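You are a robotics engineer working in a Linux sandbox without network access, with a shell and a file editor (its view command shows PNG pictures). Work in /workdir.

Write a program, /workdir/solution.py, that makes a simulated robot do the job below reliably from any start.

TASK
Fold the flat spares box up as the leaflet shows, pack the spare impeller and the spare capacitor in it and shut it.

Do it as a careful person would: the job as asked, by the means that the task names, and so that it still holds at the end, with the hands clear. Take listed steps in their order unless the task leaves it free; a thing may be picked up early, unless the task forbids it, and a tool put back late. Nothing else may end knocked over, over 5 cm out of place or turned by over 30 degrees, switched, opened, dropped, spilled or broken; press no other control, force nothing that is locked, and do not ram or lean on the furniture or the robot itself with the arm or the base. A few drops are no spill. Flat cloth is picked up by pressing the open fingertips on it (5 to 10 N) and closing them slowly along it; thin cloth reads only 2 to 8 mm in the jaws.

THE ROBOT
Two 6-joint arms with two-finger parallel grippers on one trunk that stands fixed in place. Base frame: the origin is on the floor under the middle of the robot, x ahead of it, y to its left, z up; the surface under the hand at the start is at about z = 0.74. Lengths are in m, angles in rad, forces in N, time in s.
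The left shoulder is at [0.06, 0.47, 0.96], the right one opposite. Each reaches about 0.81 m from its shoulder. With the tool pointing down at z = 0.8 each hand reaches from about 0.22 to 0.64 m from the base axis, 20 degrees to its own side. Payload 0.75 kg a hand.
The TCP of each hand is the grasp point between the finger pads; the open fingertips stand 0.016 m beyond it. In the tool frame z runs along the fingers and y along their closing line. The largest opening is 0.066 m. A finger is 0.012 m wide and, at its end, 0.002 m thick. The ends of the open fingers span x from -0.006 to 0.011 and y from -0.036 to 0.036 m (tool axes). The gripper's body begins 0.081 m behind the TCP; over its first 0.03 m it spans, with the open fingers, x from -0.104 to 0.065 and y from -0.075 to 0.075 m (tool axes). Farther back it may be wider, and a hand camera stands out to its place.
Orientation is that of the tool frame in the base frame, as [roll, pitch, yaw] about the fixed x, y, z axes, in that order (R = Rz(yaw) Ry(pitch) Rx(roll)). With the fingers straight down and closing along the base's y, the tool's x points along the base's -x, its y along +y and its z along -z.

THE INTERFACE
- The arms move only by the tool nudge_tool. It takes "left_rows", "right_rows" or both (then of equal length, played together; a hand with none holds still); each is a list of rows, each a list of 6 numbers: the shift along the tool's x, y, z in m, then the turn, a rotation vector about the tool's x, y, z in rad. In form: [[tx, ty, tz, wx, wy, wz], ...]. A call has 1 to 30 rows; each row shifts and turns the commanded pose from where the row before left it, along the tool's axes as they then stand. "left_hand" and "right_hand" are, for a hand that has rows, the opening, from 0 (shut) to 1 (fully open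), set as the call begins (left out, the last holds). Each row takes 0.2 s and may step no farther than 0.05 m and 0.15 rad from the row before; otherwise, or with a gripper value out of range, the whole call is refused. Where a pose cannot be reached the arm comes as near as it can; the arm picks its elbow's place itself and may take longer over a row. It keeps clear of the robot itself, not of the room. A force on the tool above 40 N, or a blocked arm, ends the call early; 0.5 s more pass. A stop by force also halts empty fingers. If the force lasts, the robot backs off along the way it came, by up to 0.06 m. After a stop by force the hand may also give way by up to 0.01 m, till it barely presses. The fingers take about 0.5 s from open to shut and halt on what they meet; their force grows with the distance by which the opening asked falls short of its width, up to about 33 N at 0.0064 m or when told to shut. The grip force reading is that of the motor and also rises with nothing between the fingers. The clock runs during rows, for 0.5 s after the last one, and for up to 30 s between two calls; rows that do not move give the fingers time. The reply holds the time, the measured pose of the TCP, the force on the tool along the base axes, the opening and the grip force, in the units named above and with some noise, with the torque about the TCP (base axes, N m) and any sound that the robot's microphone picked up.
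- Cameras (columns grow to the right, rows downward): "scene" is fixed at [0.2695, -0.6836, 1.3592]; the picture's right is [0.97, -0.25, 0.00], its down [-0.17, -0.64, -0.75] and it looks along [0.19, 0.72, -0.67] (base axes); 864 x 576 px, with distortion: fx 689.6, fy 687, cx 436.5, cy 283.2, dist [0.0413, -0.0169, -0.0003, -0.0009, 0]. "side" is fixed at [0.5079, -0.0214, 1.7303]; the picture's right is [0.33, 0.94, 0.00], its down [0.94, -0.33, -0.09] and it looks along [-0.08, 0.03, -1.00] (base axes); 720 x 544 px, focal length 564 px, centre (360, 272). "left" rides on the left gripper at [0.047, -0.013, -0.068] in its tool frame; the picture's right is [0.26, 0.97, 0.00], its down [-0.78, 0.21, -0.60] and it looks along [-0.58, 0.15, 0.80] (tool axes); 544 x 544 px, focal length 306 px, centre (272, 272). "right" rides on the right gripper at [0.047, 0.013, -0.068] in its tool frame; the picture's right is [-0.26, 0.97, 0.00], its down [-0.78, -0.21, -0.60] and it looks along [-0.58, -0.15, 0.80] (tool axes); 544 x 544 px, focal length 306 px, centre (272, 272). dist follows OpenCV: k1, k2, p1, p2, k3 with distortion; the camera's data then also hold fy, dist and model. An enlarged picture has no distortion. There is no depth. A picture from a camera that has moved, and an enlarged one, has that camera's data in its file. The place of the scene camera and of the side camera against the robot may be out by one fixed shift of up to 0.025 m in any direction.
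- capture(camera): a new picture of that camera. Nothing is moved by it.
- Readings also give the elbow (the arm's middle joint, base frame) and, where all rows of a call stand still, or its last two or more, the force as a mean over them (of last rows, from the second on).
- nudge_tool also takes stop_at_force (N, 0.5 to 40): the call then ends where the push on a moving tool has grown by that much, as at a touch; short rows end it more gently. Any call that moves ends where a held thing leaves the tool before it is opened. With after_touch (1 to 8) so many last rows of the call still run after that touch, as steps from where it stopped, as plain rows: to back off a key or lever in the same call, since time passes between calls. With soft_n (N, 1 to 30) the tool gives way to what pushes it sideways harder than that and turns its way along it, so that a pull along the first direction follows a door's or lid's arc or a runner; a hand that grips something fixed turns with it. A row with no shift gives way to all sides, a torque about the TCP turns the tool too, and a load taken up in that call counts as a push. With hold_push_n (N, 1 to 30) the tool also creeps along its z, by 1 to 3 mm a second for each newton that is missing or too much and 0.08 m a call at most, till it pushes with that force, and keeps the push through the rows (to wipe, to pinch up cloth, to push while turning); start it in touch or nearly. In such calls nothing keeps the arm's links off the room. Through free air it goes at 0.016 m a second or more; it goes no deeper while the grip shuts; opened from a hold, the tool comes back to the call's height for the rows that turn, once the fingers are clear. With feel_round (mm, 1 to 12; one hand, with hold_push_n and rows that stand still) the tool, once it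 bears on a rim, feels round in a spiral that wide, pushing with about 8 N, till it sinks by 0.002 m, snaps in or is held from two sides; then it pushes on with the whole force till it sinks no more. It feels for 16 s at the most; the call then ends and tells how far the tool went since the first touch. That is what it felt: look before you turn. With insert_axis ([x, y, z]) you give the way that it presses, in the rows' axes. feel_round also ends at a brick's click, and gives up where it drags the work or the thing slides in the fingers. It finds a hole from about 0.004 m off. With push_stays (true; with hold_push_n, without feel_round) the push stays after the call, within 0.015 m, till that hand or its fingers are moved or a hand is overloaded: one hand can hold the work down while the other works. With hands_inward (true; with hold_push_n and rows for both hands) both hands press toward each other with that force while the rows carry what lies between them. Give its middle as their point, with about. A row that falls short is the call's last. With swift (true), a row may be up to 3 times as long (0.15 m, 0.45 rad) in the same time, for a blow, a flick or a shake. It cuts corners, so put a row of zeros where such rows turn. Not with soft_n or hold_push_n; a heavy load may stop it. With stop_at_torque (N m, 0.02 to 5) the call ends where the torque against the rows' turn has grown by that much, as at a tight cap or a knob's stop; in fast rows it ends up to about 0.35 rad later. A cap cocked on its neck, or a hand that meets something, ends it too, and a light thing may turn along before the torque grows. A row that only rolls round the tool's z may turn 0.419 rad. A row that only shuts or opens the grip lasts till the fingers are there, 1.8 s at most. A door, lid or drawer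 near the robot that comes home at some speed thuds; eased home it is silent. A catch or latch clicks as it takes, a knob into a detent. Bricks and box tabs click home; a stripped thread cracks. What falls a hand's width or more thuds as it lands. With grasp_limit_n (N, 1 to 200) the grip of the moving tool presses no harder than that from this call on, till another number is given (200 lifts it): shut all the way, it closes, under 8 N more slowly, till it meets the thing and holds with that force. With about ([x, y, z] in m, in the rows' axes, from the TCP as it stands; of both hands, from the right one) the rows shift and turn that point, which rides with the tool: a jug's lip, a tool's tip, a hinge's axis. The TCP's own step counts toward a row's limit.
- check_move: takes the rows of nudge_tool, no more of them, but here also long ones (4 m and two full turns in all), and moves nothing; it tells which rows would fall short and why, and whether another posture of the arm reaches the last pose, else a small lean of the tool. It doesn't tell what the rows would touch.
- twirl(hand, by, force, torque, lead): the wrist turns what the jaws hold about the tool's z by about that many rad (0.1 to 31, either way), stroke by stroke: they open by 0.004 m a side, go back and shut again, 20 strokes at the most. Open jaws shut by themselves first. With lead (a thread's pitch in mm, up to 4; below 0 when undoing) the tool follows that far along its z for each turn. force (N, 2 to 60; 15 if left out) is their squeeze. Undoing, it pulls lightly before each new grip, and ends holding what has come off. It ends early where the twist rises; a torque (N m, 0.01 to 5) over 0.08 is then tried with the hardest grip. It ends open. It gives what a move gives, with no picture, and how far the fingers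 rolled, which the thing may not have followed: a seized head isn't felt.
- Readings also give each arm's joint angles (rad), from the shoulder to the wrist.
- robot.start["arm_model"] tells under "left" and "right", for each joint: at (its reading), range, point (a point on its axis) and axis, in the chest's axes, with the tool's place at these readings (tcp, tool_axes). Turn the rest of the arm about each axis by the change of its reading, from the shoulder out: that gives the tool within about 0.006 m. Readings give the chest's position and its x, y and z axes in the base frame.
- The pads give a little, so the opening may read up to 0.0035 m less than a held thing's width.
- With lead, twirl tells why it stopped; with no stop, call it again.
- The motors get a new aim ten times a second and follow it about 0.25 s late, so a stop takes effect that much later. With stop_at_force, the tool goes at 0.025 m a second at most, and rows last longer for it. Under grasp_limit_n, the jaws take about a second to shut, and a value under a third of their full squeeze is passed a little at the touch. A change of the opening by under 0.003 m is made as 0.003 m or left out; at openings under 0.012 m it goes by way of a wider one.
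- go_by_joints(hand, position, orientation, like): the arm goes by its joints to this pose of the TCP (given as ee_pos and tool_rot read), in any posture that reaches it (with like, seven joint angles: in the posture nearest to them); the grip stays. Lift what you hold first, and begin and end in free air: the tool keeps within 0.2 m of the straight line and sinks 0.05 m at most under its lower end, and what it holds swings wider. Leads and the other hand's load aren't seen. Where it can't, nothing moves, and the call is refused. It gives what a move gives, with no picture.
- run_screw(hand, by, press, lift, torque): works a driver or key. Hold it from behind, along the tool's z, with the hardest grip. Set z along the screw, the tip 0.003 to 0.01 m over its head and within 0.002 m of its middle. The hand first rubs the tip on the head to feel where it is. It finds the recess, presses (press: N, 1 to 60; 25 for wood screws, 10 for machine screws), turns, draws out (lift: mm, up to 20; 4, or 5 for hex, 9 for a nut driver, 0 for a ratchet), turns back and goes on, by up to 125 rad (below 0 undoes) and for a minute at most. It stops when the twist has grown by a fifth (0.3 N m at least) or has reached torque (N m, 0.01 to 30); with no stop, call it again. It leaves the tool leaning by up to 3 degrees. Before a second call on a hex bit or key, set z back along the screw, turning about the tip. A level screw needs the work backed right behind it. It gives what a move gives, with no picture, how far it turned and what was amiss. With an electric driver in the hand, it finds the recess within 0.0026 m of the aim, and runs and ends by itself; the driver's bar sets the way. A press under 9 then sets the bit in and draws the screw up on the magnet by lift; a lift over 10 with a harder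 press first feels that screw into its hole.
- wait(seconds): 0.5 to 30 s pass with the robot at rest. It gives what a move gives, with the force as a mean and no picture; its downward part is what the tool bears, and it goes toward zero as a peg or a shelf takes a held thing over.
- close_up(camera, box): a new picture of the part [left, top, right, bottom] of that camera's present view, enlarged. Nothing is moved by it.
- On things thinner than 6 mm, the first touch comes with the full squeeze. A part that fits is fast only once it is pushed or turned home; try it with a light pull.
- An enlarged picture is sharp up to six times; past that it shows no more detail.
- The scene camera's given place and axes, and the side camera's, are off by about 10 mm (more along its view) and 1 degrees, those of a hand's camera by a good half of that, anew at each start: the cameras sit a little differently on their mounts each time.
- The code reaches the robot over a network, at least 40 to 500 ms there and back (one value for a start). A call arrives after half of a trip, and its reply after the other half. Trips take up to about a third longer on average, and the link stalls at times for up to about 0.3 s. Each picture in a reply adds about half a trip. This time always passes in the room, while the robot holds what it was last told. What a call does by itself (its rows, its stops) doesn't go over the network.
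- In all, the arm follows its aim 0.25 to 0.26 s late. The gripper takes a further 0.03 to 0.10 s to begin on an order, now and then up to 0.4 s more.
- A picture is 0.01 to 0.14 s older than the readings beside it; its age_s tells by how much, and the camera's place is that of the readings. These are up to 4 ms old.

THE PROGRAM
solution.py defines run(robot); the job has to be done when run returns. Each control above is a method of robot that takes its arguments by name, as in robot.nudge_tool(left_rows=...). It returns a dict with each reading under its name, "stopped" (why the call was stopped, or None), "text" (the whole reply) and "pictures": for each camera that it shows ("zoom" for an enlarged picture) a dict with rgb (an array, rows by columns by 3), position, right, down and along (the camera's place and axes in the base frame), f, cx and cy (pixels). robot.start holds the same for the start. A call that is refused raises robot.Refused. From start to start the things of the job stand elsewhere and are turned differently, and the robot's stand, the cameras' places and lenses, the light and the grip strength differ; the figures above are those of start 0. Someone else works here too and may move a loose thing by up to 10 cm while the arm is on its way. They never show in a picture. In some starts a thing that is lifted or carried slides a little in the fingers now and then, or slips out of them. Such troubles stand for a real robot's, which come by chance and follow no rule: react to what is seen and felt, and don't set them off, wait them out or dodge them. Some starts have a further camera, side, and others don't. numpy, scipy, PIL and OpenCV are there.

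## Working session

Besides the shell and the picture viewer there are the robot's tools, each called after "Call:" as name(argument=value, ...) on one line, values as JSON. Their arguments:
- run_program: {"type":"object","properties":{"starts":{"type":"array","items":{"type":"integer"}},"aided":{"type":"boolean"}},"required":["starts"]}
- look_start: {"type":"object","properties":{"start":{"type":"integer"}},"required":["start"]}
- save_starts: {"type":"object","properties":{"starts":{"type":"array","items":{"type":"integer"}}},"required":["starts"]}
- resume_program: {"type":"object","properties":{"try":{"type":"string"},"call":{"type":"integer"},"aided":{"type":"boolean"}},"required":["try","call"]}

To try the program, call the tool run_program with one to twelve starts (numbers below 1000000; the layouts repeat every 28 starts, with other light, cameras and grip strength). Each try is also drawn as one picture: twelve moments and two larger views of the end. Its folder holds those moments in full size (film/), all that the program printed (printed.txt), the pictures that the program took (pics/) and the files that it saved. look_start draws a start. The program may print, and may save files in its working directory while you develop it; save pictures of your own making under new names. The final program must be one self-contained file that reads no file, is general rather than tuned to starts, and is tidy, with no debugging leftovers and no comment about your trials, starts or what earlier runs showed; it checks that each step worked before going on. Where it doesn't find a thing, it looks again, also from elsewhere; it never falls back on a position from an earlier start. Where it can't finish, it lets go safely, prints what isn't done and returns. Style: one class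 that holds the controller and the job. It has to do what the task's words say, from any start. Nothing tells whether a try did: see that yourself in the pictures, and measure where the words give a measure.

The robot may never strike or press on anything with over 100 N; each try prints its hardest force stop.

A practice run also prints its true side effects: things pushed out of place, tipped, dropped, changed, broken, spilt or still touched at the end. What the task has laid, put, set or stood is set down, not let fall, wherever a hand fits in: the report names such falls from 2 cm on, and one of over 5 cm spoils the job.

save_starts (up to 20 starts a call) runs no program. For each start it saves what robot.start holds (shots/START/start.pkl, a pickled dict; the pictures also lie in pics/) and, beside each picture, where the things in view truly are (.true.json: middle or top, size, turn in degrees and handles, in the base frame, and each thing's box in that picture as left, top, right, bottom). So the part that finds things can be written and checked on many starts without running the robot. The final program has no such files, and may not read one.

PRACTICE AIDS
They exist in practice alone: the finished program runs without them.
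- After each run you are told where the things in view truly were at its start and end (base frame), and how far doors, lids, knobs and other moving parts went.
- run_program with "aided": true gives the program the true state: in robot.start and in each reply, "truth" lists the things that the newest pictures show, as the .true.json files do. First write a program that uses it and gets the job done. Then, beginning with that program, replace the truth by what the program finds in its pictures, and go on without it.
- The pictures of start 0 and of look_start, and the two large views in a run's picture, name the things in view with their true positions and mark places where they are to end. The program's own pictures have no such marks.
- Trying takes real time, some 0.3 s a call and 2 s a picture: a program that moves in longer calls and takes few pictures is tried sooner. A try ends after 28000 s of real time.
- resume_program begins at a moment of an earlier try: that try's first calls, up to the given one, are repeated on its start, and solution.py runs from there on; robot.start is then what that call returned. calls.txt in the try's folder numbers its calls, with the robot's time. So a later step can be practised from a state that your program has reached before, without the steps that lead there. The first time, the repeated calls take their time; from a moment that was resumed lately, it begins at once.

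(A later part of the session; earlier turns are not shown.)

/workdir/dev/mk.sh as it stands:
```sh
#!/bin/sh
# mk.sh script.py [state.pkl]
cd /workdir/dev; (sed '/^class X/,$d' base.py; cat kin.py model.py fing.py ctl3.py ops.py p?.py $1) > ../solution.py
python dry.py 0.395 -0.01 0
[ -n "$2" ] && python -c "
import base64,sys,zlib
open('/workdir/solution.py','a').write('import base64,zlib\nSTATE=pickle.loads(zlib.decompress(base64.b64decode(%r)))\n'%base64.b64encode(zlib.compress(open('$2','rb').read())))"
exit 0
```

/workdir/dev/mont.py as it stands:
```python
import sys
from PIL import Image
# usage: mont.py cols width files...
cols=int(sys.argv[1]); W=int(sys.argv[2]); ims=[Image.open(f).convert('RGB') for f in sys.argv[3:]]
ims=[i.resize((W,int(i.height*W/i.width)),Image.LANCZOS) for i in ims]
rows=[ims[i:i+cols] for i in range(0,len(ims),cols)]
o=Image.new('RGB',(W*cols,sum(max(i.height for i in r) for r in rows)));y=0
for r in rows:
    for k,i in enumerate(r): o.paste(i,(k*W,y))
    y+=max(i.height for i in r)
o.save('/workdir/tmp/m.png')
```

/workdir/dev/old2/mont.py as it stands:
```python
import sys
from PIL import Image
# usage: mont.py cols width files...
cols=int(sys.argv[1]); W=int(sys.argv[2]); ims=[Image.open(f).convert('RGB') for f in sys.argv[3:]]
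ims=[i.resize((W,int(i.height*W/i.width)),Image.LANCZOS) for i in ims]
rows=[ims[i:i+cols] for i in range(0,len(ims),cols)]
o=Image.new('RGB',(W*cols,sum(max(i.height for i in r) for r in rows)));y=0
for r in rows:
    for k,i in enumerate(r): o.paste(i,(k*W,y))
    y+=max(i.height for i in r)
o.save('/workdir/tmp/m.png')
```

```bash
cd /workdir/new; cat f4_tray.py f5_lid.py
```

```text
    # ------------------------------------------------------------------ folding the tray

    def place_blank(self, x, y):
        """Drag the blank, with a fingertip of each hand on it, to where both hands reach all of it."""
        spots = {self.front: np.array([0., -100., CARD]), self.rear: np.array([0., 200., CARD])}
        tools = {self.front: down(180, -20), self.rear: down(0, -20)}
        for _ in range(5):
            shift, angle = self.way_to(x, y)
            if np.linalg.norm(shift) < 8 and abs(angle) < 2.5:
                return
            self.tip = {hand: self.fingertip(x=TIP_X[1]) for hand in HANDS}
            self.approach({hand: (spots[hand] + 70 * Z, tools[hand]) for hand in HANDS}, {hand: OPEN for hand in HANDS})
            shift, angle = self.way_to(x, y)
            self.move({hand: [(spots[hand] + 11 * Z, tools[hand])] for hand in HANDS}, {hand: 0 for hand in HANDS})
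            self.move({hand: [(spots[hand], None, -8 * Z)] for hand in HANDS}, step=4)
            ways = {hand: [shift * k + turn(Z, angle * k) @ spots[hand] for k in (.25, .5, .75, 1)] for hand in HANDS}
            self.move({hand: [(place, None, 5 * unit(way[-1] - spots[hand]) - 8 * Z) for place in way]
                       for hand, way in ways.items()}, step=8)
            self.move({hand: [(way[-1] + 6 * Z, None, (0, 0, 0)), (way[-1] + 70 * Z,)] for hand, way in ways.items()},
                      {hand: 0 for hand in HANDS})
            self.expect(shift, angle)
            self.locate()
        raise RuntimeError('the blank could not be slid into reach')

    def grip_ear_edges(self, side, lean):
        """Take a flat back ear by its long edges: one fingertip outside it, the other in the slit beside it."""
        hand, out, upright, gap = self.rear, side * X, down(0, lean), 42.6

        def at(outside, z, roll=8., force=None):
            return out * (EAR_EDGE + outside) + (0, 100, z), turn(side * Y, roll) @ upright, force

        for _ in range(4):
            self.tip[hand] = self.fingertip(side * gap / 2, TIP_X[1])
            self.approach({hand: at(6, 70)[:2]}, {hand: gap})
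            self.go(hand, at(6, 20))
            self.go(hand, at(6, 8), at(6, 0, force=-2 * Z), step=4)
            z = self.place(hand)[2]
            self.go(hand, at(5, z + .4, force=(0, 0, 0)), at(-3, z + .4), at(-5, z - .5), step=2)
            outside = self.place(hand) @ out - EAR_EDGE
            self.go(hand, at(outside - 1, z, 8, -2 * out - 3 * Z),
                    *[at(outside - 2, z, roll, -2 * out - 7 * Z) for roll in (6, 4, 2, 0, -1)], stay=1)
            self.go(hand, at(outside - 1, z, 0, -7 * Z), gap=0, stay=3)
            if 37 < self.gap(hand) < 43:
                self.tip[hand] = self.fingertip(-side * 21., TIP_X[1])
                return
            self.rise(hand, 60)
        raise RuntimeError('a back ear could not be gripped')

    def start_side(self, side, lean, next_place):
        """Crease a side wall by its ear far enough to get a finger under it, and slide the blank on."""
        hand = self.rear
        for _ in range(3):
            self.grip_ear_edges(side, lean)
            place, rotation = self.aim(hand)
            hinge = np.array([place[0] - 3.9 * side, 0, CARD / 2])
            if self.go(hand, *[(hinge + turn(-side * Y, a) @ (place + 2 * Z - hinge) + Z * min(a, 10) / 5,
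                                turn(-side * Y, a) @ (rotation if a < 3 else down(0, -10)), (0, 0, 0))
                               for a in np.linspace(0, 52, 11)], stay=1):
                self.carry(hand, *next_place)
            place = self.aim(hand)[0]
            self.go(hand, (), (place + 8 * Z,), (place + (-5 * side, 0, 30),), (place + (-5 * side, 0, 70),), gap=52)
            self.angles['side', side] = 22.
            self.locate({('side', side): 10.})
            if self.angles['side', side] > 15:
                return
        raise RuntimeError('a side wall would not lift')

    def overfold(self, hand, hinge, out, upright, width, angle, rolling=0.):
        """Push a raised flap over to this angle and hold it there: it springs back by two fifths."""
        self.tip[hand] = self.fingertip(round(upright[:, 1] @ out) * OPEN / 2, TIP_X[int(upright[2, 0] > 0 or rolling > 0)])
        size = width / 47.5

        def at(outside, z, roll=0.):
            return hinge + out * outside * size + Z * z * size, turn(np.cross(out, Z), roll * rolling) @ upright

        def missing():
            offset = self.place(hand) - hinge
            return offset[2] - CARD + offset @ out * np.tan(np.radians(180 - angle))

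        self.swing({hand: (hinge + out * (width + 4.5) + 85 * Z, upright)}, {hand: OPEN})
        self.go(hand, (hinge + out * (width + 4.5) + 30 * Z,), (hinge + out * (width + 4.5) + 6 * Z,))
        self.go(hand, at(44, 6), at(39, 14), at(32, 22, 2), at(23, 28, 4), at(12, 30, 6), at(0, 30, 8),
                at(-22, 31, 10), at(-31, 27, 10), at(-35, 21, 10), at(-38, 18, 10), step=6, stay=1)
        for _ in range(7):
            if missing() < .5:
                break
            self.go(hand, (None, None, self.force[hand] - Z * min(1 + 2 * missing(), 24 - self.push(hand)[2], 7)), stay=6)
        self.call('wait', seconds=4)
        self.go(hand, (*at(-30, 28, 8), (0, 0, 0)), at(-22, 36, 4), at(-5, 55), (hinge + 80 * Z,), step=12)

    def fold_sides(self):
        self.place_blank(395, -10)
        self.start_side(FAR, -22, (415, -10))
        self.start_side(NEAR, -10, (385, -30))
        self.park(self.rear)
        self.hold_down(self.front, (0, -50), down(0, 30), 14)
        for side in (NEAR, FAR):
            self.overfold(self.rear, np.array([side * SIDE_X, 55, 0]), side * X, down(0, -20), SIDE_EDGE - SIDE_X, 158, rolling=1.)
            self.angles.update({('side', side): 91., ('front ear', side): -31., ('back ear', side): -31.})
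        self.rise(self.front)
        self.locate({name: 6. for name in self.angles})

    def fold_ear(self, hand, side, end):
        """Pinch an ear from above and twist it well past square. end is -1 at the front and 1 at the back."""
        name = ('front ear' if end < 0 else 'back ear', side)
        hinge = np.array([side * SIDE_X, end * EAR_Y, 35.])
        self.tip[hand] = self.fingertip()

        def at(angle, upright, above=0.):
            twist = turn(Z, side * end * angle)
            return hinge + twist @ Y * end * 36 + above * Z, twist @ upright

        def roll_needed(upright):
            first = last = self.solve(hand, *at(start, upright))
            for angle in range(0, 161, 20):
                last = self.solve(hand, *at(angle, upright), last)
            return max(abs(first[5]), abs(last[5]))

        start = max(self.angles.get(name, 0.), -21.)
        upright = min((down(0), down(180)), key=roll_needed)
        self.swing({hand: at(start, upright, 50)}, {hand: 48})
        self.go(hand, at(start, upright))
        self.go(hand, gap=0, stay=3)
        done = self.holds_card(hand) and self.go(hand, *[at(a, upright) for a in np.linspace(start, 160, 24)[1:]], stay=1)
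        if done:
            self.call('wait', seconds=2.5)
            done = self.holds_card(hand) and self.go(hand, *[at(a, upright) for a in np.linspace(160, 92, 10)[1:]])
        place = self.aim(hand)[0]
        self.go(hand, (), (place + 3 * Z,), (place + 25 * Z,), (place + 55 * Z,), gap=26)
        if done:
            self.angles[name] = 89.
        return done

    def fold_front_ears(self):
        self.hold_down(self.rear, (0, 170), down(0, -15), 8)
        for side in (NEAR, FAR):
            self.fold_ear(self.front, side, -1)
            self.locate(retreat=False)
        self.rise(self.rear)
        self.locate()

    def raise_front(self):
        """Lift the blank by a side wall, slide a finger under the front wall's edge and crease that wall upward."""
        hand, holder = self.front, self.rear
        self.tip[holder], self.tip[hand] = self.fingertip(), self.fingertip(-28.)
        wall, upright = np.array([-SIDE_X, 40., 28.]), down(0, -20)
        under, fork = np.array([0., -156., 14.]), turn(X, 52) @ down(90)
        self.approach({holder: (wall + 55 * Z, upright), hand: (under + (0, -50, 25), fork)}, {holder: 44, hand: 56})
        self.go(holder, (wall, upright))
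        self.go(holder, gap=0, stay=3)
        self.move({holder: [(wall + (18, 0, 62), turn(Y, 18) @ upright)], hand: [(under - 45 * Y, fork)]}, step=10)
        self.go(hand, (under,), step=10)
        self.go(holder, (wall, upright), step=10)
        self.go(holder, (), (wall + 5 * Z,), (wall + 60 * Z,), (wall + (60, 30, 80),), gap=40)
        self.hold_down(holder, (0, 30), down(180, 38), 14, look=False)

        def at(angle, radius=76.):
            return np.array([0, FRONT_Y - 1.5, CARD / 2]) + turn(X, -angle) @ Y * -radius, fork

        self.go(hand, *[at(a) for a in (20, 30, 40, 50)], *[at(a, 72) for a in (60, 70, 80, 90, 96)], step=8, stay=1)
        self.call('wait', seconds=5)
        self.go(hand, *[at(a, 72) for a in (80, 65, 50)], (at(50, 72)[0] - 40 * fork[:, 2],))
        self.angles['front'] = 51.
        self.locate({'front': 6., 'top': 3., 'inner': 3.}, retreat=False)

    def roll_inner_wall(self):
        """Roll the inner wall over the ears with one finger, till both walls lie between the jaws."""
        hand, gap = self.front, 50.
        self.tip[hand] = self.fingertip(gap / 2 + 1)

        def at(front, top, inner, radius, tilt, force=None):
            rotation, shift = fold({'front': front, 'top': top, 'inner': inner})['inner']
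            return rotation @ (0, INNER_Y - radius, 0) + shift, turn(X, tilt) @ down(90), force

        self.go(hand, ((0, -175, 95), turn(X, 45) @ down(90)), ((0, -175, 70),), gap=gap)
        self.go(hand, *[at(f, 0, 0, 24, 45) for f in (48, 62, 76, 88)], step=8)
        self.go(hand, at(90, 12, 4, 24, 42, 7 * Y), at(90, 30, 4, 25, 40, 7 * Y - 3 * Z), at(90, 50, 4, 26, 36, 4 * Y - 5 * Z),
                at(89, 70, 4, 30, 32, Y - 6 * Z), at(89, 90, 4, 34, 26, -6 * Z), step=4)
        self.go(hand, at(89, 92, 20, 36, 18, -2 * Y - 6 * Z), at(89, 92, 40, 37, 8, -4 * Y - 4 * Z),
                at(89, 92, 52, 39, 2, -4 * Y - 3 * Z), step=4)
        self.tip[hand] = self.fingertip(18.)
        self.go(hand, at(89, 92, 60, 38.5, 0, -4 * Y - Z), at(89, 92, 67, 38, 0, -4 * Y), gap=34, step=3)
        self.tip[hand] = self.fingertip()
        self.go(hand, ((0, -67.5, 12.5), None, (0, 0, 0)), gap=0, step=5, stay=2)

    def seat_tabs(self):
        """Squeeze the two walls together, then ease the grip and slide down, so that the tabs drop into their slots."""
        hand = self.front
        self.rise(self.rear)
        self.park(self.rear)
        for _ in range(15):
            self.go(hand, ((0, FRONT_Y - 1 + self.gap(hand) / 2, 12.5), None, 2 * Z), gap=0, stay=5)
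            if self.gap(hand) < 9.5:
                break
        self.expect((self.place(hand) - (0, WALL_Y, 0)) * (X + Y), 0)
        self.go(hand, (self.place(hand), None, (0, 0, 0)))
        self.carry(hand, 385, 0)
        place = self.place(hand)
        self.go(hand, (place, None, -6 * Z), stay=2)
        self.go(hand, (place - 6 * Z, None, -14 * Z), gap=5, step=1, stay=2)
        self.go(hand, gap=8.3, stay=5)
        self.go(hand, (None, None, (0, 0, 0)), (place,), (place + 55 * Z,), gap=24)
        self.angles.update(front=89.5, top=80., inner=99.)

    def press_tabs_home(self):
        hand, top = self.front, np.array([0, WALL_Y, WALL_TOP])
        self.tip[hand] = self.fingertip()
        self.approach({hand: (top + 40 * Z, down(180))}, {hand: OPEN})
        self.go(hand, (top + 9 * Z,))
        self.go(hand, (top, None, -3 * Z), step=3)
        self.go(hand, (None, None, -14 * Z), stay=4)
        self.go(hand, (None, None, -24 * Z), stay=4)
        self.rise(hand, 40)
        self.angles.update(top=89.6, inner=89.6)

    # ------------------------------------------------------------------ folding the back and the lid

    def grip_front_wall(self):
        hand = self.front
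        self.tip[hand] = self.fingertip()
        for _ in range(3):
            self.approach({hand: ((0, WALL_Y, 90), down(90))}, {hand: 44})
            self.go(hand, ((0, WALL_Y, 22),))
            self.go(hand, gap=0, stay=3)
            if 6.5 < self.gap(hand) < 11:
                return
            self.go(hand, (), ((0, WALL_Y, 90),), gap=44)
        raise RuntimeError('the front wall could not be gripped')

    def fold_back_ears(self):
        self.hold_down(self.front, (0, WALL_Y), down(0, 35), 12, height=WALL_TOP)
        for side in (NEAR, FAR):
            self.fold_ear(self.rear, side, 1)
            self.locate(retreat=False)
        self.rise(self.front, 40)
        self.park(self.rear)

    def crease_back_wall(self):
        """Pin the back wall and tip the tray up, so that the lid afterwards stands clear of the bench."""
        hand, pin, hinge = self.front, self.rear, np.array([0, BACK_Y, CARD / 2])
        self.grip_front_wall()
        self.carry(hand, 395, -100)
        self.hold_down(pin, (0, BACK_Y + 13), down(180, 38), 16, gap=0)
        place, rotation = self.aim(hand)

        def at(angle):
            return hinge + turn(X, -angle) @ (place - hinge), turn(X, -angle) @ rotation

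        self.go(hand, *map(at, range(8, 33, 8)), step=10, stay=8)
        self.go(hand, *map(at, (26, 20)), step=10)
        self.move({hand: [at(16), at(8), at(0)], pin: [(self.aim(pin)[0] + (0, 10, 70) * np.array(k), None, (0, 0, 0)) for k in (.2, .6, 1)]}, step=12)
        self.angles['back'] = 13.
        self.swing({pin: ((0, 330, 150), turn(X, -52) @ down(90))}, {pin: OPEN})
        self.go(hand, (), (self.aim(hand)[0] + 70 * Z,), gap=30)
        self.locate({'back': 4., 'lid': 2.})

    def hold_lid(self, x, y, force):
        """Press the lid, which stands a little off the bench, flat with the front hand."""
        hand, spot = self.front, np.array([x, y, CARD])
        rotation, shift = fold(self.angles)['lid']
        self.go(hand, (rotation @ spot + shift + 8 * Z, down(180, -36)))
        self.go(hand, (spot, None, -10 * Z), step=4)
        self.press(hand, force)

    def release_lid(self):
        place = self.aim(self.front)[0]
        self.go(self.front, (place + 3 * Z, None, (0, 0, 0)), (place + 30 * Z,), step=5)
        self.go(self.front, (place + 85 * Z,))

    def start_lid_flap(self, name):
        """Put a finger under a wing or the flap, press the lid flat and lift the finger."""
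        hand, holder, fork = self.rear, self.front, turn(X, -52) @ down(90)
        if name == 'flap':
            out, hinge, hold = Y, np.array([0, FLAP_Y, 0]), (0, 200)
            way = [(27, 7), (25, 12), (20, 19), (13, 24), (6, 27), (0, 27)]
        else:
            out, hinge, hold = name[1] * X, np.array([name[1] * WING_X, 232, 0]), (name[1] * 25, 200)
            way = [(32, 7), (30, 12), (26, 17), (20, 21), (13, 24), (7, 25)]
        way = [hinge + out * outside + Z * z for outside, z in way]
        self.tip[hand], self.tip[holder] = self.fingertip(OPEN / 2), self.fingertip(x=TIP_X[1])
        self.approach({hand: (way[0] + (0, 55, 50), fork), holder: ((*hold, 88), down(180, -36))}, {hand: OPEN, holder: OPEN},
                      {'back': 4., 'lid': 2.})
        self.go(hand, (way[0] + 50 * Y,), (way[0],), step=12)
        self.hold_lid(*hold, 20)
        self.go(hand, *[(place, None, 6 * Z - (2 + k) * out) for k, place in enumerate(way[1:])], step=4, stay=4)
        self.go(hand, (way[-1] + 28 * out, None, (0, 0, 0)), (way[-1] + 28 * out + (0, 35, 25),), (way[0] + (0, 55, 80),))
        self.release_lid()
        self.angles[name] = 45.
        self.locate({name: 20., 'back': 4.})

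    def overfold_lid_flap(self, name, angle):
        hand, holder = self.rear, self.front
        if name == 'flap':
            out, hinge, width = Y, np.array([0, FLAP_Y, 0]), FLAP_EDGE - FLAP_Y
        else:
            out, hinge, width = name[1] * X, np.array([name[1] * WING_X, 228, 0]), WING
        self.approach({hand: (hinge + (0, 30, 110), down(180, 20)), holder: ((0, 150, 88), down(180, -36))})
        self.hold_lid(0, 150, 18)
        self.overfold(hand, hinge, out, down(180, 20), width, angle)
        self.release_lid()
        self.angles[name] = 80.
        self.locate({name: 15., 'back': 4.})
```

```bash
cd /workdir/new; cat f6_spares.py x5.py dv0.py dv1.py mk.sh
```

```text
    # ------------------------------------------------------------------ the spares

    def bench_map(self, view, height):
        """A view laid on a level plane over the bench, one pixel to the mm, its rows along x."""
        place, axes = self.camera(view)
        points = np.stack(np.meshgrid(*map(np.arange, *BENCH), [self.table + height], indexing='ij'), -1)[:, :, 0]
        return cv2.remap(cv2.GaussianBlur(view['rgb'].astype('f4'), (0, 0), .8),
                         project(view, (points - place) @ axes).astype('f4'), None, cv2.INTER_LINEAR)

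    def dark_things(self, view, heights):
        """The outlines of the dark, colourless things that stand free and fill their footprint between two heights."""
        colours, upper = (self.bench_map(view, height) for height in heights)
        lights = colours.max(2), upper.max(2)
        seen = np.r_[lights[0][lights[0] > 0], 1.]
        level = np.median(seen[seen > .55 * np.percentile(seen, 90)])
        around = cv2.morphologyEx(cv2.blur(lights[0], (5, 5)), cv2.MORPH_CLOSE, np.ones((121, 121), 'u1'))
        for share in (.6, .52, .68):
            dark = [cv2.morphologyEx((light < share * np.clip(around, .8 * level, 1.2 * level)).astype('u1'),
                                     cv2.MORPH_CLOSE, np.ones((5, 5), 'u1')) for light in lights]
            labels = cv2.connectedComponents(cv2.morphologyEx(dark[0], cv2.MORPH_OPEN, np.ones((5, 5), 'u1')))[1]
            solid = cv2.morphologyEx(dark[0] & dark[1], cv2.MORPH_OPEN, np.ones((3, 3), 'u1'))
            for contour in cv2.findContours(solid, cv2.RETR_LIST, cv2.CHAIN_APPROX_NONE)[0]:
                if not 300 < cv2.contourArea(contour) < 9000:
                    continue
                blob = cv2.drawContours(0 * solid, [contour], 0, 1, -1) > 0
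                whole = labels == np.sort(labels[blob])[blob.sum() // 2]
                if whole.sum() < 1.6 * blob.sum() + 1200:
                    ring = (cv2.dilate(whole.astype('u1'), np.ones((13, 13), 'u1')) > 0) & ~whole
                    ratio = (np.median(colours[blob], 0) + 8) / (np.median(colours[ring], 0) + 8)
                    if ratio[0] < 1.1 * ratio[2] and ratio[0] < .72:
                        yield contour, blob

    def spot(self, view, spare):
        """The place of a spare on the bench and its heading: that of a long side or of a blade. None if not seen."""
        heights, (least, most), radius = SPARES[spare]
        for contour, blob in self.dark_things(view, heights):
            middle, reach = cv2.minEnclosingCircle(contour)
            if least < cv2.contourArea(contour) < most and radius - 11 < reach < radius + 6:
                if spare == 'capacitor':
                    middle, size, angle = cv2.minAreaRect(contour)
                    heading = 90 * (size[0] > size[1]) - angle
                else:
                    offsets = (np.argwhere(blob) - middle[::-1]) @ (1, 1j)
                    heading = np.degrees(np.angle(np.exp(5j * np.angle(offsets[abs(abs(offsets) - 25) < 5])).sum())) / 5
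                return np.r_[BENCH[0] + middle[::-1], self.table], heading
        return None

    @staticmethod
    def hand_for(place):
        return 'left' if place[1] > 0 else 'right'

    def stand_aside(self):
        """Bring the hands up to their own sides, one after the other."""
        for hand in HANDS:
            if np.abs(self.joints[hand] - self.posture(*ASIDE)).max() > .01:
                self.swing_joints({hand: self.posture(*ASIDE)}, {hand: OPEN})

    def look_down(self, place, height, attempt):
        """A view from straight over a place on the bench, or as near as an arm gets; each attempt turns it anew."""
        hand = self.hand_for(place)
        if np.linalg.norm(self.aim(hand)[0][:2] - self.from_bench(place, np.eye(3))[0][:2]) > 130:
            self.stand_aside()
        side = 1 if hand == 'right' else -1
        outward = unit((place - SHOULDER * (1, side, 1)) * (X + Y))
        rotation = down(np.degrees(np.arctan2(outward[1], outward[0])) - 90 + side * (-35, 35, -70, 70)[attempt % 4], 20)
        self.tip[hand] = self.fingertip()
        above = place - rotation @ (14, 0, height)
        for offset in sorted(range(-300, 200, 15), key=abs):
            goal = self.from_bench(above + offset * outward, rotation)
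            if self.reaches(hand, *goal):
                self.swing({hand: goal}, {hand: OPEN})
                break
        return self.as_view(hand, self.call('capture', camera=hand)['pictures'][hand])

    def find(self, spare):
        """Look for a spare where it was last seen, then all over the bench, and measure it from close by."""
        first = 1 if spare == 'impeller' else -1
        lookouts = [(np.array([x, y * side, self.table]), 250) for x, y in LOOKOUTS for side in (first, -first)]
        if spare in self.last_seen:
            lookouts = [(self.last_seen[spare], height) for height in (135, 250, 250)] + lookouts
        for attempt, (place, height) in enumerate(lookouts):
            found = self.spot(self.look_down(place, height, attempt), spare)
            for closer in range(4 if found else 0):
                if found and height < 200 and np.linalg.norm(found[0] - place) < 20:
                    self.last_seen[spare] = found[0]
                    return found
                place, height = found[0] if found else place, 135
                found = self.spot(self.look_down(place, height, closer), spare)
        raise RuntimeError(f'the {spare} was not found')
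def run(robot):
    s=Dev(robot,STATE); h='right'
    def tr(n): t=s.truth.get('spare '+n); return t and (I(np.array(t['centre'])*1000),t['yaw'],t['tilt'])
    if DRY: return
    for k,(dh,gap) in enumerate(((0,40),(0,40),(9,40),(18,40),(27,40))):
        p,hd=s.find('impeller'); log('found',I(p),round(hd),tr('impeller'))
        hd=hd+dh+36*round((90-hd)/36); P,R=s.from_bench(p,down(hd))
        s.swing({h:(P+60*Z,R)},{h:gap}); s.go(h,(P+32*Z,)); s.go(h,(P+14*Z,),step=2,stop_at_force=8); s.go(h,(s.place(h),None,-2*Z))
        s.snapshot(f'a{k}',cam=h)
        s.go(h,gap=0,stay=3); s.go(h,(s.place(h)+25*Z,None,(0,0,0))); log(tr('impeller'))
        if k==1: s.snapshot('side',P+30*Z,50)
        s.go(h,(s.aim(h)[0]-25*Z,),step=4); s.go(h,gap=gap,stay=2); s.rise(h,60)
# ---------------------------------------------------------------- development overlay
import pickle,copy,sys
from PIL import Image
QLO=np.array([-3.054,-1.815,0.035,-3.054,-1.833,-3.054]); QHI=np.array([3.054,1.222,3.107,3.054,2.199,3.054])
BOXES={'rail':(-28,22,-75,75,-108,-78),'motor':(-45,25,-40,40,-150,-90),'brk':(-105,-30,-23,23,-140,-81),'cam':(25,64,-29,4,-100,-54),'wrist':(-22,22,-35,35,-220,-140)}
def _pts(b):
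    lo,hi=np.array(b[::2],float),np.array(b[1::2],float); g=[np.linspace(l,u,max(2,int((u-l)/14)+1)) for l,u in zip(lo,hi)]
    G=np.stack(np.meshgrid(*g),-1).reshape(-1,3); return G[((G==lo)|(G==hi)).any(1)]
BP={k:_pts(b) for k,b in BOXES.items()}
def body(h,q,g):
    p,R=forward(h,q); w=p-R@Z*HAND; e=SHOULDER+about_z(q[0])@about_y(q[1]+CRANK)@Z*UPPER_ARM; e=MIRROR@e if h=='left' else e
    R=R@MIRROR if h=='right' else R; P={k:v@R.T+p for k,v in BP.items()}
    F=[(xx,s*(g/2+yy),16-d) for s in (1,-1) for d in np.linspace(0,60,9) for xx in (8.3+.21*d,-1.5-.35*d) for yy in (.09*d,2.3+min(.42*d,22))]
    P['fing']=np.array(F)@R.T+p
    u=unit(e-w); a=unit(np.cross(u,Z)); b=np.cross(u,a)
    P['arm']=np.array([w+u*d+a*i+b*j for d in range(0,300,25) for i in(-22,22) for j in(-22,22)])
    return P,p,R
def sdf(P,b):
    lo,hi=np.array(b[::2]),np.array(b[1::2]); d=np.maximum(lo-P,P-hi); return (np.linalg.norm(np.maximum(d,0),axis=1)+np.minimum(d.max(1),0)).min()
def wrist_reach(q): p,R=forward('right',q); return np.linalg.norm(p-R@Z*HAND-SHOULDER)
TRUE={'front wall':'front','wall top':'top','inner wall':'inner','back wall':'back','lid':'lid','lid flap':'flap'}
for _w,_k in (('right',1),('left',-1)): TRUE.update({_w+' side':('side',_k),_w+' front ear':('front ear',_k),_w+' back ear':('back ear',_k),_w+' lid wing':('wing',_k)})
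def short(n): return n if isinstance(n,str) else {'side':'side','front ear':'ear','back ear':'rear','wing':'wing'}[n[0]]+'-+'[n[1]>0]
LOG=open('log.txt','w'); DRY=False; STATE=None
def log(*a): print(*a,file=LOG,flush=True)
I=lambda v:','.join(str(int(round(e))) for e in v)
class Dev(BoxPacker):
    calls=0; quiet=False
    def __init__(s,robot,state=None):
        super().__init__(robot); s.truth={}; s.oldA={}; s.oldP=''; s.grip={h:66 for h in HANDS}; s.first=robot.start['pictures']; s.note(robot.start)
        if state: s.__dict__.update(state); robot.start['pictures']=s.first; s.quiet=s.keep_views=False
    def note(s,r):
        for t in r.get('truth',[]) or []: s.truth[t['name'].replace('flat spares box','').strip()]=t
    def call(s,name,**kw):
        s.calls+=1; r=super().call(name,**kw); s.note(r)
        if r.get('stopped'): log('STOP',r['stopped'][:150])
        if name in('nudge_tool','wait'):
            ex=[l[:200] for l in r['text'].split('\n') if l and not l.startswith(('left_','right_','left joints','right joints','chest','clock','stops so','stopped in'))]
            if ex: log('   TEXT',ex)
        return r
    def mark(s,name):
        if DRY: return
        d={k:v for k,v in s.__dict__.items() if k not in('robot','reply')}; d['calls']=s.calls
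        d['first']={c:{**p,'rgb':np.zeros((*p['rgb'].shape[:2],0),'u1')} for c,p in s.first.items()}
        pickle.dump(d,open(f'state_{name}.pkl','wb')); log('MARK',name,s.calls)
    def trueA(s):
        f=lambda n:n if isinstance(n,str) or s.front=='right' else (n[0],-n[1])
        return {f(TRUE[k]):v['now'] for k,v in s.truth.items() if k in TRUE}
    def info(s):
        if '' not in s.truth: return ''
        t=s.truth['']; A=s.trueA(); ch={k:v for k,v in A.items() if abs(v-s.oldA.get(k,0))>1.5}; s.oldA.update(ch)
        now=f"@{I(np.array(t['centre'])*1000)} {t['yaw']:.0f} {t['tilt']} rel {I((s.axes.T@(np.array(t['centre'])*1000-s.origin))[:2])}"; old=s.oldP; s.oldP=now
        return '| '+' '.join(f'{short(k)}={v:.0f}' for k,v in ch.items())+(' '+now if now!=old else '')
    def where(s):
        f=sys._getframe(2)
        while f.f_code.co_name in('go','move','swing','swing_joints','follow','track','locate'): f=f.f_back
        return f.f_code.co_name[:11]+':'+str(f.f_lineno-f.f_code.co_firstlineno)
    def follow(s,paths,gaps,**kw):
        s.grip.update(gaps); tag=s.where()
        if DRY: s.clear({h:[q for q,_ in v] for h,v in paths.items()},tag)
        ok=super().follow(paths,gaps,**kw)
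        if not DRY and not s.quiet and not tag.startswith(('find_bl','survey','approach','park')):
            for h in paths: p=s.place(h); log(f"{tag} {h[0]} {I(p)} e{I(p-s.aim(h)[0])} F{I(s.push(h))} g{s.gap(h):.1f}/{s.reply[h+'_finger_force']:.0f}",s.info())
        return ok
    def track(s,views,creases,reach):
        o,A=s.origin.copy(),dict(s.angles); ok=super().track(views,creases,reach); T=s.trueA()
        e=f"err {I(s.origin[:2]-np.array(s.truth['']['centre'][:2])*1000)} {(np.degrees(np.arctan2(s.axes[0,1],s.axes[1,1]))+s.truth['']['yaw']+180)%360-180:.1f}" if '' in s.truth else ''
        log('  see',s.where(),s.calls,'ok' if ok else 'FAIL',' '.join(f"{v['fitted']}/{v['tested']}" for v in views),'moved',I((s.origin-o)[:2]),e,' '.join(f'{short(k)}={s.angles.get(k,0):.0f}({T.get(k,np.nan):.0f})' for k,v in creases.items() if v>2.5 or abs(s.angles.get(k,0)-T.get(k,s.angles.get(k,0)))>4),s.info())
        if not ok or getattr(s,'keep_views',False): pickle.dump((views,o,s.axes,A,s.rig,creases,T),open(f'see{s.calls:03d}.pkl','wb'))
        return ok
    def calibrate(s,views,reach):
        ok=super().calibrate(views,reach); log('calib',ok,' '.join(f"{v['fitted']}/{v['tested']}" for v in views),I(s.origin),s.info(),'slack',round(max(np.linalg.norm(v['slack'][3:]) for v in views),1))
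        if not ok: pickle.dump((views,s.origin,s.axes,{},s.rig,{},{}),open(f'see{s.calls:03d}.pkl','wb'))
        return ok
    def locate(s,*a,**k): return True if DRY else super().locate(*a,**k)
    def gap(s,h): return {'grip_ear_edges':40,'grip_front_wall':8,'seat_tabs':8}.get(sys._getframe(1).f_code.co_name,2) if DRY else super().gap(h)
    def press(s,*a):
        if not DRY: super().press(*a)
    def snapshot(s,name,P=(0,-60,30),half=120,cam='scene'):
        if DRY: return
        if cam in HANDS: Image.fromarray(s.call('capture',camera=cam)['pictures'][cam]['rgb']).save(name+'.png'); return
        v=s.as_view(cam,s.first[cam]); R,t=s.to_camera(v); c=R@P+t; u=project(v,c); k=v['f']*half/c[2]; Hh,W=v['rgb'].shape[:2]
        Image.fromarray(s.call('close_up',camera=cam,box=[int(max(0,u[0]-k*1.4)),int(max(0,u[1]-k)),int(min(W,u[0]+k*1.4)),int(min(Hh,u[1]+k))])['pictures']['zoom']['rgb']).save(name+'.png')
    def clear(s,qs,tag):
        n=max(len(v) for v in qs.values()); worst={}
        def low(k,d,lim):
            if d<lim and d<worst.get(k,99): worst[k]=d
        T=fold(s.angles)
        for k in sorted({*range(0,n,2),n-1}):
            Bd={h:body(h,qs[h][k] if h in qs else s.joints[h],s.grip[h]) for h in HANDS}
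            for h,g in (HANDS,HANDS[::-1]):
                _,p,R=Bd[g]
                for a,P in Bd[h][0].items():
                    L=(P-p)@R
                    if np.linalg.norm(L,axis=1).min()<260:
                        for b,box in BOXES.items(): low(f'{h[0]}.{a}-{b}',sdf(L,box),14)
                    if h in qs:
                        low(f'{h[0]}.{a}-plate',sdf(P,(-500,165,-600,600,0,830)),14); low(f'{h[0]}.{a}-leaflet',sdf(P-np.outer(P[:,2]-740,[.35,0,0]),(615,900,-300,300,0,1000)),5)
                        if a!='fing':
                            low(f'{h[0]}.{a}-table',P[:,2].min()-740,10); Lb=(P-s.origin)@s.axes
                            if Lb[:,2].min()<280:
                                for nm,(Q,t) in T.items():
                                    if t.any(): pl=PANELS[nm][3]; low(f'{h[0]}.{a}-{nm}',sdf((Lb-t)@Q,(pl[:,0].min(),pl[:,0].max(),pl[:,1].min(),pl[:,1].max(),0,3)),8)
                        elif tag.startswith(('find','appr','park','surv')): low(f'{h[0]}.fing-table',P[:,2].min()-740,25)
                if h in qs:
                    q=qs[h][k]; low(h[0]+'.reach',606-wrist_reach(q),14); low(h[0]+'.q5',np.degrees(abs(q[4])),17); low(h[0]+'.limit',np.degrees(min((q-QLO).min(),(QHI-q).min())),5)
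        if worst: log('   !!',tag,' '.join(f'{k}={v:.0f}' for k,v in sorted(worst.items(),key=lambda e:e[1])[:4]))
#!/bin/sh
# mk.sh script.py [state.pkl]
cd /workdir/new; cat f[0-8]_*.py dv0.py dv1.py $1 > ../solution.py
[ -n "$2" ] && python -c "
import base64,sys,zlib
open('/workdir/solution.py','a').write('import base64,zlib\nSTATE=pickle.loads(zlib.decompress(base64.b64decode(%r)))\n'%base64.b64encode(zlib.compress(open('$2','rb').read())))"
python dry.py 2>&1 | tail -${N:-14}
```

```bash
cd /workdir/new; cat x3.py; echo ------; tail -25 ../runs/062_start5/solution.py | cut -c1-260 | head -24; cat dry.py; ls ../runs | tail -5; cat ../dev/last.sh
```

```text
def run(robot):
    s=Dev(robot,STATE); s.keep_views=True; hand=s.rear; g=s.front; log(s.origin)
    fork=turn(X,40)@down(90); gap=26
    s.tip[g]=s.fingertip(-gap/2)
    s.go(g,((0,-112,80),),((0,-125,125),fork),((0,-80,118),),gap=gap)
    s.go(g,((0,-76,98),),((0,-71,89),None,2*Y),step=5)
    s.tip[hand]=s.fingertip(x=TIP_X[1])
    p=s.aim(hand)[0]; s.go(hand,(p+(0,6,8),None,(0,0,0)),((0,90,66),),((0,90,42),),((0,77,42),None,-2*Y),step=10)
    s.snapshot('s0',(0,0,60),110)
    s.go(g,((0,-58,80),None,5*Y),step=3)
    s.go(g,((0,-55,70),None,6*Y),step=3)
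    s.snapshot('s1',(0,-40,60),80)
    s.go(g,((0,-59,55),None,6*Y-2*Z),step=3); s.go(hand)
    s.snapshot('s2',(0,-40,60),80); s.mark('tucked')
    s.tip[g]=s.fingertip(gap/2+1); p=s.aim(g)[0]
    s.go(g,(p,turn(X,20)@down(90),(0,0,0)),(p,down(90)),step=5)
    s.snapshot('s3',(0,-40,60),80)
    s.go(g,((0,-42,50),None,-8*Z),step=3,stay=3); s.press(g,14)
    s.call('wait',seconds=5)
    s.snapshot('s4',(0,0,40),100); s.mark('pressed')
    s.rise(g,25); s.call('wait',seconds=10);  s.go(hand,((0,100,45),),((0,130,110),)); s.rise(g,60)
    for k in range(3): s.call('wait',seconds=20); s.call('capture',camera='scene'); s.call('capture',camera='left'); log(s.info(), s.trueA().get('lid'), s.trueA().get('back'), s.trueA().get('flap'))
    s.snapshot('s9',(0,0,40),100)
------
        R,t=fold({'back':b,'lid':l})['lid']; h=16.5*np.tan(np.radians(min(58,max(0,62-b-l))))+4.9*abs(np.sin(np.radians(b+l-180+lean)))
        p=R@(0,c,-h)+t; p[2]=max(p[2],6)
        return p,down(180,lean),force*R[:,2]
    s.swing({hand:((0,340,90),down(180,38))})
    s.hold_down(g,(0,WALL_Y),down(180,-45),16,height=WALL_TOP)
    s.go(hand,((0,320,9),),at(8,0,254,0))
    s.go(hand,*[at(b,0,250) for b in (15,25,35,45,55,65,75,83,90)],step=15)
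    s.go(hand,*[at(90,l,c) for l,c in ((10,235),(20,215),(30,198),(42,185),(55,185))],step=10)
    s.snapshot('s0',(0,0,60),110)
    s.tip[g]=s.fingertip(x=TIP_X[0]); push=down(180,-27)
    p=s.aim(g)[0]; s.go(g,(p+4*Z,None,(0,0,0)),((0,-102,68),),((0,-102,72),push))
    s.go(hand,at(90,65,185,3),step=5); s.mark('ready')
    s.snapshot('s1',(0,-40,60),80)
    s.go(g,((0,-90,72),),((0,-80,63),None,Y),((0,-72,57),None,3*Y),((0,-63,55),None,5*Y),step=3)
    s.snapshot('s2',(0,-40,60),80)
    for l in (72,77,81): s.go(hand,at(90,l,185,10),step=2)
    s.snapshot('s3',(0,-40,60),80)
    s.go(g,((0,-85,58),None,(0,0,0)),((0,-120,90),))
    s.go(hand,at(90,90,185,10),step=2); s.go(hand,at(90,90,185,18),stay=5); s.call('wait',seconds=5)
    s.go(hand,(None,None,(0,0,0)),(at(90,70,185)[0],),step=2,stay=3)
    s.rise(hand,80)
    for k in range(3): s.call('wait',seconds=20); s.call('capture',camera='scene'); log(s.info(), s.trueA().get('lid'))
    s.snapshot('s9',(0,0,40),100)
import base64,zlib
import sys,os,pickle
os.chdir('/workdir/tmp'); src=open('/workdir/solution.py').read().replace("LOG=open('log.txt','w')","LOG=sys.stdout")
M={}; exec(src,M); M['DRY']=True
import numpy as np
from scipy.spatial.transform import Rotation as Rot
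class Fake:
    Refused=RuntimeError
    def __init__(s):
        s.p={'left':(np.array([.34,.14,1.01]),M['down'](90)),'right':(np.array([.32,-.15,1.04]),M['down'](90))}; s.t=0
        if M['STATE']: s.p={h:(p/1000,R) for h,(p,R) in M['STATE']['command'].items()}
        s.start=s.rep()
    def rep(s):
        r={'stopped':None,'text':'','clock':s.t,'pictures':{}}
        for h,(p,R) in s.p.items():
            try: q=M['inverse'](h,p*1000,R)
            except RuntimeError: q=np.zeros(6); print('command out of reach',h)
            r.update({h+'_ee_pos':p,h+'_tool_rot':Rot.from_matrix(R).as_euler('xyz'),h+'_force':np.array([0,0,22.]),h+'_finger_gap':.066,h+'_finger_force':0,h+'_joint angles':np.insert(q,2,0)})
        return r
    def go_by_joints(s,hand,position,orientation,like=None): s.p[hand]=(np.array(position),Rot.from_euler('xyz',orientation).as_matrix()); s.t+=1; return s.rep()
    def capture(s,camera): return s.rep()
    def wait(s,seconds): s.t+=seconds; return s.rep()
    def nudge_tool(s,**kw):
        for h in s.p:
            p,R=s.p[h]
            for w in kw.get(h+'_rows',[]): p=p+R@w[:3]; R=R@M['spin'](w[3:]); n=len(kw[h+'_rows'])
            s.p[h]=(p,R)
        s.t+=0.2*n+0.7; return s.rep()
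def find_blank(s):
    for h in M['HANDS']: s.restart(h)
    for h,o in (M['HANDS'],M['HANDS'][::-1]):
        s.swing_joints({h:s.posture(*M['SURVEY']),o:s.posture(*M['ASIDE'])})
        for p in M['CALIBRATION']+(M['ASIDE'],): s.swing_joints({h:s.posture(*p)})
    a=[float(v) for v in sys.argv[1:4]] or (387,-17,-14); s.origin=np.array([a[0],a[1],740.]); s.axes=M['turn'](M['Z'],a[2])
M['Dev'].find_blank=find_blank; M['Dev'].place=lambda s,h:s.aim(h)[0]
f=Fake(); M['run'](f); print('time',round(f.t))
064_start5
065_start5
066_start5
067_start5
068_start5
#!/bin/sh
ls -d /workdir/runs/* | tail -${1:-1} | head -1
```

```bash
cd /workdir/new; sed -i 's/above = place - rotation @ (14, 0, height)/above = place - rotation @ (-15, 0, height)/; s/(135, 250, 250)/(150, 250, 250)/; s/else place, 135/else place, 150/' f6_spares.py; ./mk.sh x5.py ../runs/051_start5/state_found.pkl
```

```text
time 0
```

Call:
resume_program(try="051_start5", call=48, aided=true)

```text
start 5: the program ran to its end; ended at 235 s after 71 calls; force stops 0; side effects: none; picture: runs/069_start5/film.png
truly, at the start (base frame, m): flat spares box middle [0.387, -0.017, 0.741], turned -14.0 degrees; spare impeller middle [0.534, -0.287, 0.752], turned -124.0 degrees; flat spares box inside top [0.387, -0.015, 0.743], turned -14.0 degrees; spare capacitor middle [0.41, 0.456, 0.752], turned 113.0 degrees; flat spares box inner wall middle [0.349, -0.166, 0.741], turned to 0.0 degrees (shut 90.0, open 0.0); flat spares box wall top middle [0.355, -0.14, 0.741], turned to -0.0 degrees (shut 90.0, open 0.0); flat spares box front wall middle [0.362, -0.114, 0.741], turned to -0.0 degrees (shut 90.0, open 0.0); flat spares box right front ear middle [0.478, -0.146, 0.741], turned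 to -0.0 degrees (shut 90.0, open 0.0); flat spares box left front ear middle [0.245, -0.087, 0.741], turned to -0.0 degrees (shut 90.0, open 0.0); flat spares box right side middle [0.503, -0.047, 0.741], turned to 0.0 degrees (shut 90.0, open 0.0); flat spares box left lid wing middle [0.329, 0.202, 0.741], turned to 0.0 degrees (shut 90.0, open 0.0); flat spares box left back ear middle [0.295, 0.109, 0.741], turned to 0.0 degrees (shut 90.0, open 0.0); flat spares box lid middle [0.435, 0.172, 0.741], turned to 0.0 degrees (shut 90.0, open 0.0); flat spares box left side middle [0.27, 0.012, 0.741], turned to 0.0 degrees (shut 90.0, open 0.0); flat spares box back wall middle [0.411, 0.08, 0.741], turned to -0.0 degrees (shut 90.0, open 0.0); flat spares box lid flap middle [0.457, 0.26, 0.741], turned to 0.0 degrees (shut 90.0, open 0.0)
truly, at the end (base frame, m): flat spares box middle [0.387, -0.017, 0.741], turned -14.0 degrees; spare impeller middle [0.535, -0.306, 0.752], turned -121.0 degrees; flat spares box inside top [0.387, -0.015, 0.743], turned -14.0 degrees; spare capacitor middle [0.41, 0.456, 0.752], turned 113.0 degrees; flat spares box right front ear middle [0.478, -0.146, 0.741], turned to -0.0 degrees (shut 90.0, open 0.0); flat spares box inner wall middle [0.349, -0.166, 0.741], turned to 0.0 degrees (shut 90.0, open 0.0); flat spares box wall top middle [0.355, -0.14, 0.741], turned to -0.0 degrees (shut 90.0, open 0.0); flat spares box left lid wing middle [0.329, 0.202, 0.741], turned to 0.0 degrees (shut 90.0, open 0.0); flat spares box front wall middle [0.362, -0.114, 0.741], turned to -0.0 degrees (shut 90.0, open 0.0); flat spares box right side middle [0.503, -0.047, 0.741], turned to 0.0 degrees (shut 90.0, open 0.0); flat spares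 box lid flap middle [0.457, 0.26, 0.741], turned to 0.0 degrees (shut 90.0, open 0.0); flat spares box lid middle [0.435, 0.172, 0.741], turned to 0.0 degrees (shut 90.0, open 0.0); blue spares bench bin middle [0.84, -0.37, 0.79], turned -88.0 degrees; flat spares box left back ear middle [0.295, 0.109, 0.741], turned to 0.0 degrees (shut 90.0, open 0.0); flat spares box back wall middle [0.411, 0.08, 0.741], turned to -0.0 degrees (shut 90.0, open 0.0); flat spares box right back ear middle [0.527, 0.05, 0.741], turned to 0.0 degrees (shut 90.0, open 0.0)
truly, parts that move: flat spares box inner wall turns from 90 (shut) to 0 (open) degrees: 0 at the start, 0 to 0 on the way, 0 at the end; flat spares box wall top turns from 90 (shut) to 0 (open) degrees: -0 at the start, -0 to -0 on the way, -0 at the end; flat spares box front wall turns from 90 (shut) to 0 (open) degrees: -0 at the start, -0 to -0 on the way, -0 at the end; flat spares box right front ear turns from 90 (shut) to 0 (open) degrees: -0 at the start, -0 to -0 on the way, -0 at the end; flat spares box left front ear turns from 90 (shut) to 0 (open) degrees: -0 at the start, -0 to -0 on the way, -0 at the end; flat spares box right side turns from 90 (shut) to 0 (open) degrees: 0 at the start, 0 to 0 on the way, 0 at the end; flat spares box left lid wing turns from 90 (shut) to 0 (open) degrees: 0 at the start, 0 to 0 on the way, 0 at the end; flat spares box left back ear turns from 90 (shut) to 0 (open) degrees: 0 at the start, 0 to 0 on the way, 0 at the end
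```

```bash
cd /workdir; d=$(dev/last.sh); cut -c1-150 $d/log.txt | grep -v "^look\|^stand"; ls $d; python dev/mont.py 3 420 $d/a0.png $d/a1.png $d/a2.png $d/a3.png $d/a4.png $d/side.png
```

```text
found 537,-286,740 -12 ('534,-287,752', -124.0, 0)
run:7 r 210,-225,59 e0,-1,-1 F-6,-4,1 g40.0/0 | 
run:7 r 210,-225,30 e0,-1,-2 F2,1,3 g40.0/0 | 
run:7 r 211,-225,15 e1,-1,1 F1,2,5 g40.0/0 | 
run:7 r 211,-225,15 e0,0,0 F-5,-2,5 g40.0/0 | 
run:9 r 211,-226,15 e0,0,0 F-2,1,5 g36.3/33 | 
run:9 r 212,-227,40 e1,-1,0 F-2,0,-5 g36.3/33 | 
('535,-289,778', -124.0, 0)
run:11 r 211,-227,14 e1,-1,0 F1,1,8 g36.3/33 | 
run:11 r 212,-227,14 e1,-2,0 F-6,-4,7 g40.3/0 | 
rise:3 r 212,-227,75 e1,-1,1 F-1,0,-6 g40.3/0 | 
found 537,-291,740 -25 ('533,-292,752', -123.0, 0)
run:7 r 210,-230,58 e0,-1,-2 F-11,-6,1 g40.0/0 | 
run:7 r 211,-230,29 e1,-1,-3 F2,3,3 g40.0/0 | 
run:7 r 211,-230,14 e1,-1,0 F1,0,8 g40.3/0 | 
run:7 r 211,-231,14 e0,-1,0 F3,2,8 g40.0/0 | 
run:9 r 212,-231,14 e1,-1,0 F6,4,12 g37.2/33 | 
run:9 r 212,-231,39 e1,0,0 F3,2,-4 g37.2/33 | 
('535,-293,778', -123.0, 3)
run:11 r 212,-231,15 e0,0,0 F2,2,8 g37.2/33 | 
run:11 r 212,-231,14 e0,-1,0 F-7,-5,7 g40.3/0 | 
rise:3 r 212,-231,74 e0,0,0 F-2,-1,-5 g40.0/0 | 
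found 536,-295,740 11 ('533,-296,752', -122.0, 0)
run:7 r 210,-234,58 e0,-1,-2 F-11,-7,1 g40.0/0 | 
run:7 r 210,-235,29 e0,-2,-3 F2,2,2 g40.0/0 | 
run:7 r 211,-234,15 e0,-1,1 F-2,-1,9 g40.0/0 | 
run:7 r 211,-234,15 e0,0,0 F6,4,0 g40.0/0 | 
run:9 r 211,-235,15 e0,0,0 F2,2,0 g36.7/33 | 
run:9 r 212,-235,39 e1,-1,-1 F-2,0,-5 g36.7/33 | 
('535,-298,776', -123.0, 1)
run:11 r 212,-236,16 e1,-1,1 F2,2,9 g36.7/33 | 
run:11 r 212,-237,14 e1,-2,-1 F-6,-2,8 g41.4/6 | 
rise:3 r 212,-237,76 e1,-2,1 F-1,-1,-4 g39.6/0 | 
found 536,-298,740 15 ('533,-299,752', -122.0, 0)
run:7 r 211,-237,59 e0,-1,-1 F-11,-7,1 g39.6/0 | 
run:7 r 211,-237,29 e0,-1,-3 F3,3,3 g39.6/0 | 
run:7 r 212,-238,14 e1,-2,0 F1,1,9 g39.6/0 | 
run:7 r 212,-238,14 e0,0,0 F0,1,8 g39.6/0 | 
run:9 r 213,-238,15 e0,0,0 F5,4,9 g35.6/33 | 
run:9 r 214,-239,38 e1,-1,-1 F-1,0,-5 g35.6/32 | 
('535,-301,776', -121.0, 0)
run:11 r 214,-239,15 e1,-1,0 F2,1,9 g35.6/33 | 
run:11 r 214,-239,15 e1,-2,0 F-3,-2,9 g39.6/1 | 
rise:3 r 213,-240,74 e1,-3,-1 F-1,-1,-5 g39.6/0 | 
found 538,-302,740 23 ('535,-303,752', -121.0, 0)
run:7 r 213,-240,58 e-1,-1,-2 F-8,-5,2 g39.6/0 | 
run:7 r 214,-241,29 e-1,-2,-3 F2,3,3 g39.6/0 | 
run:7 r 215,-240,14 e0,-2,0 F-1,1,8 g39.8/0 | 
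run:7 r 215,-240,14 e0,0,0 F8,8,3 g39.8/0 | 
run:9 r 215,-241,14 e0,-1,0 F4,4,0 g36.7/33 | 
run:9 r 215,-243,38 e0,-2,-1 F-2,-1,-5 g36.7/33 | 
('536,-305,777', -121.0, 2)
run:11 r 214,-244,14 e-1,-3,0 F-3,-2,9 g36.7/33 | 
run:11 r 215,-243,13 e0,-2,-1 F-1,-1,8 g40.7/4 | 
rise:3 r 216,-243,74 e1,-2,0 F0,-1,-5 g39.8/0 | 
a0.png
a1.png
a2.png
a3.png
a4.png
calls.txt
film
film.png
log.txt
pics
printed.txt
side.png
solution.py
```

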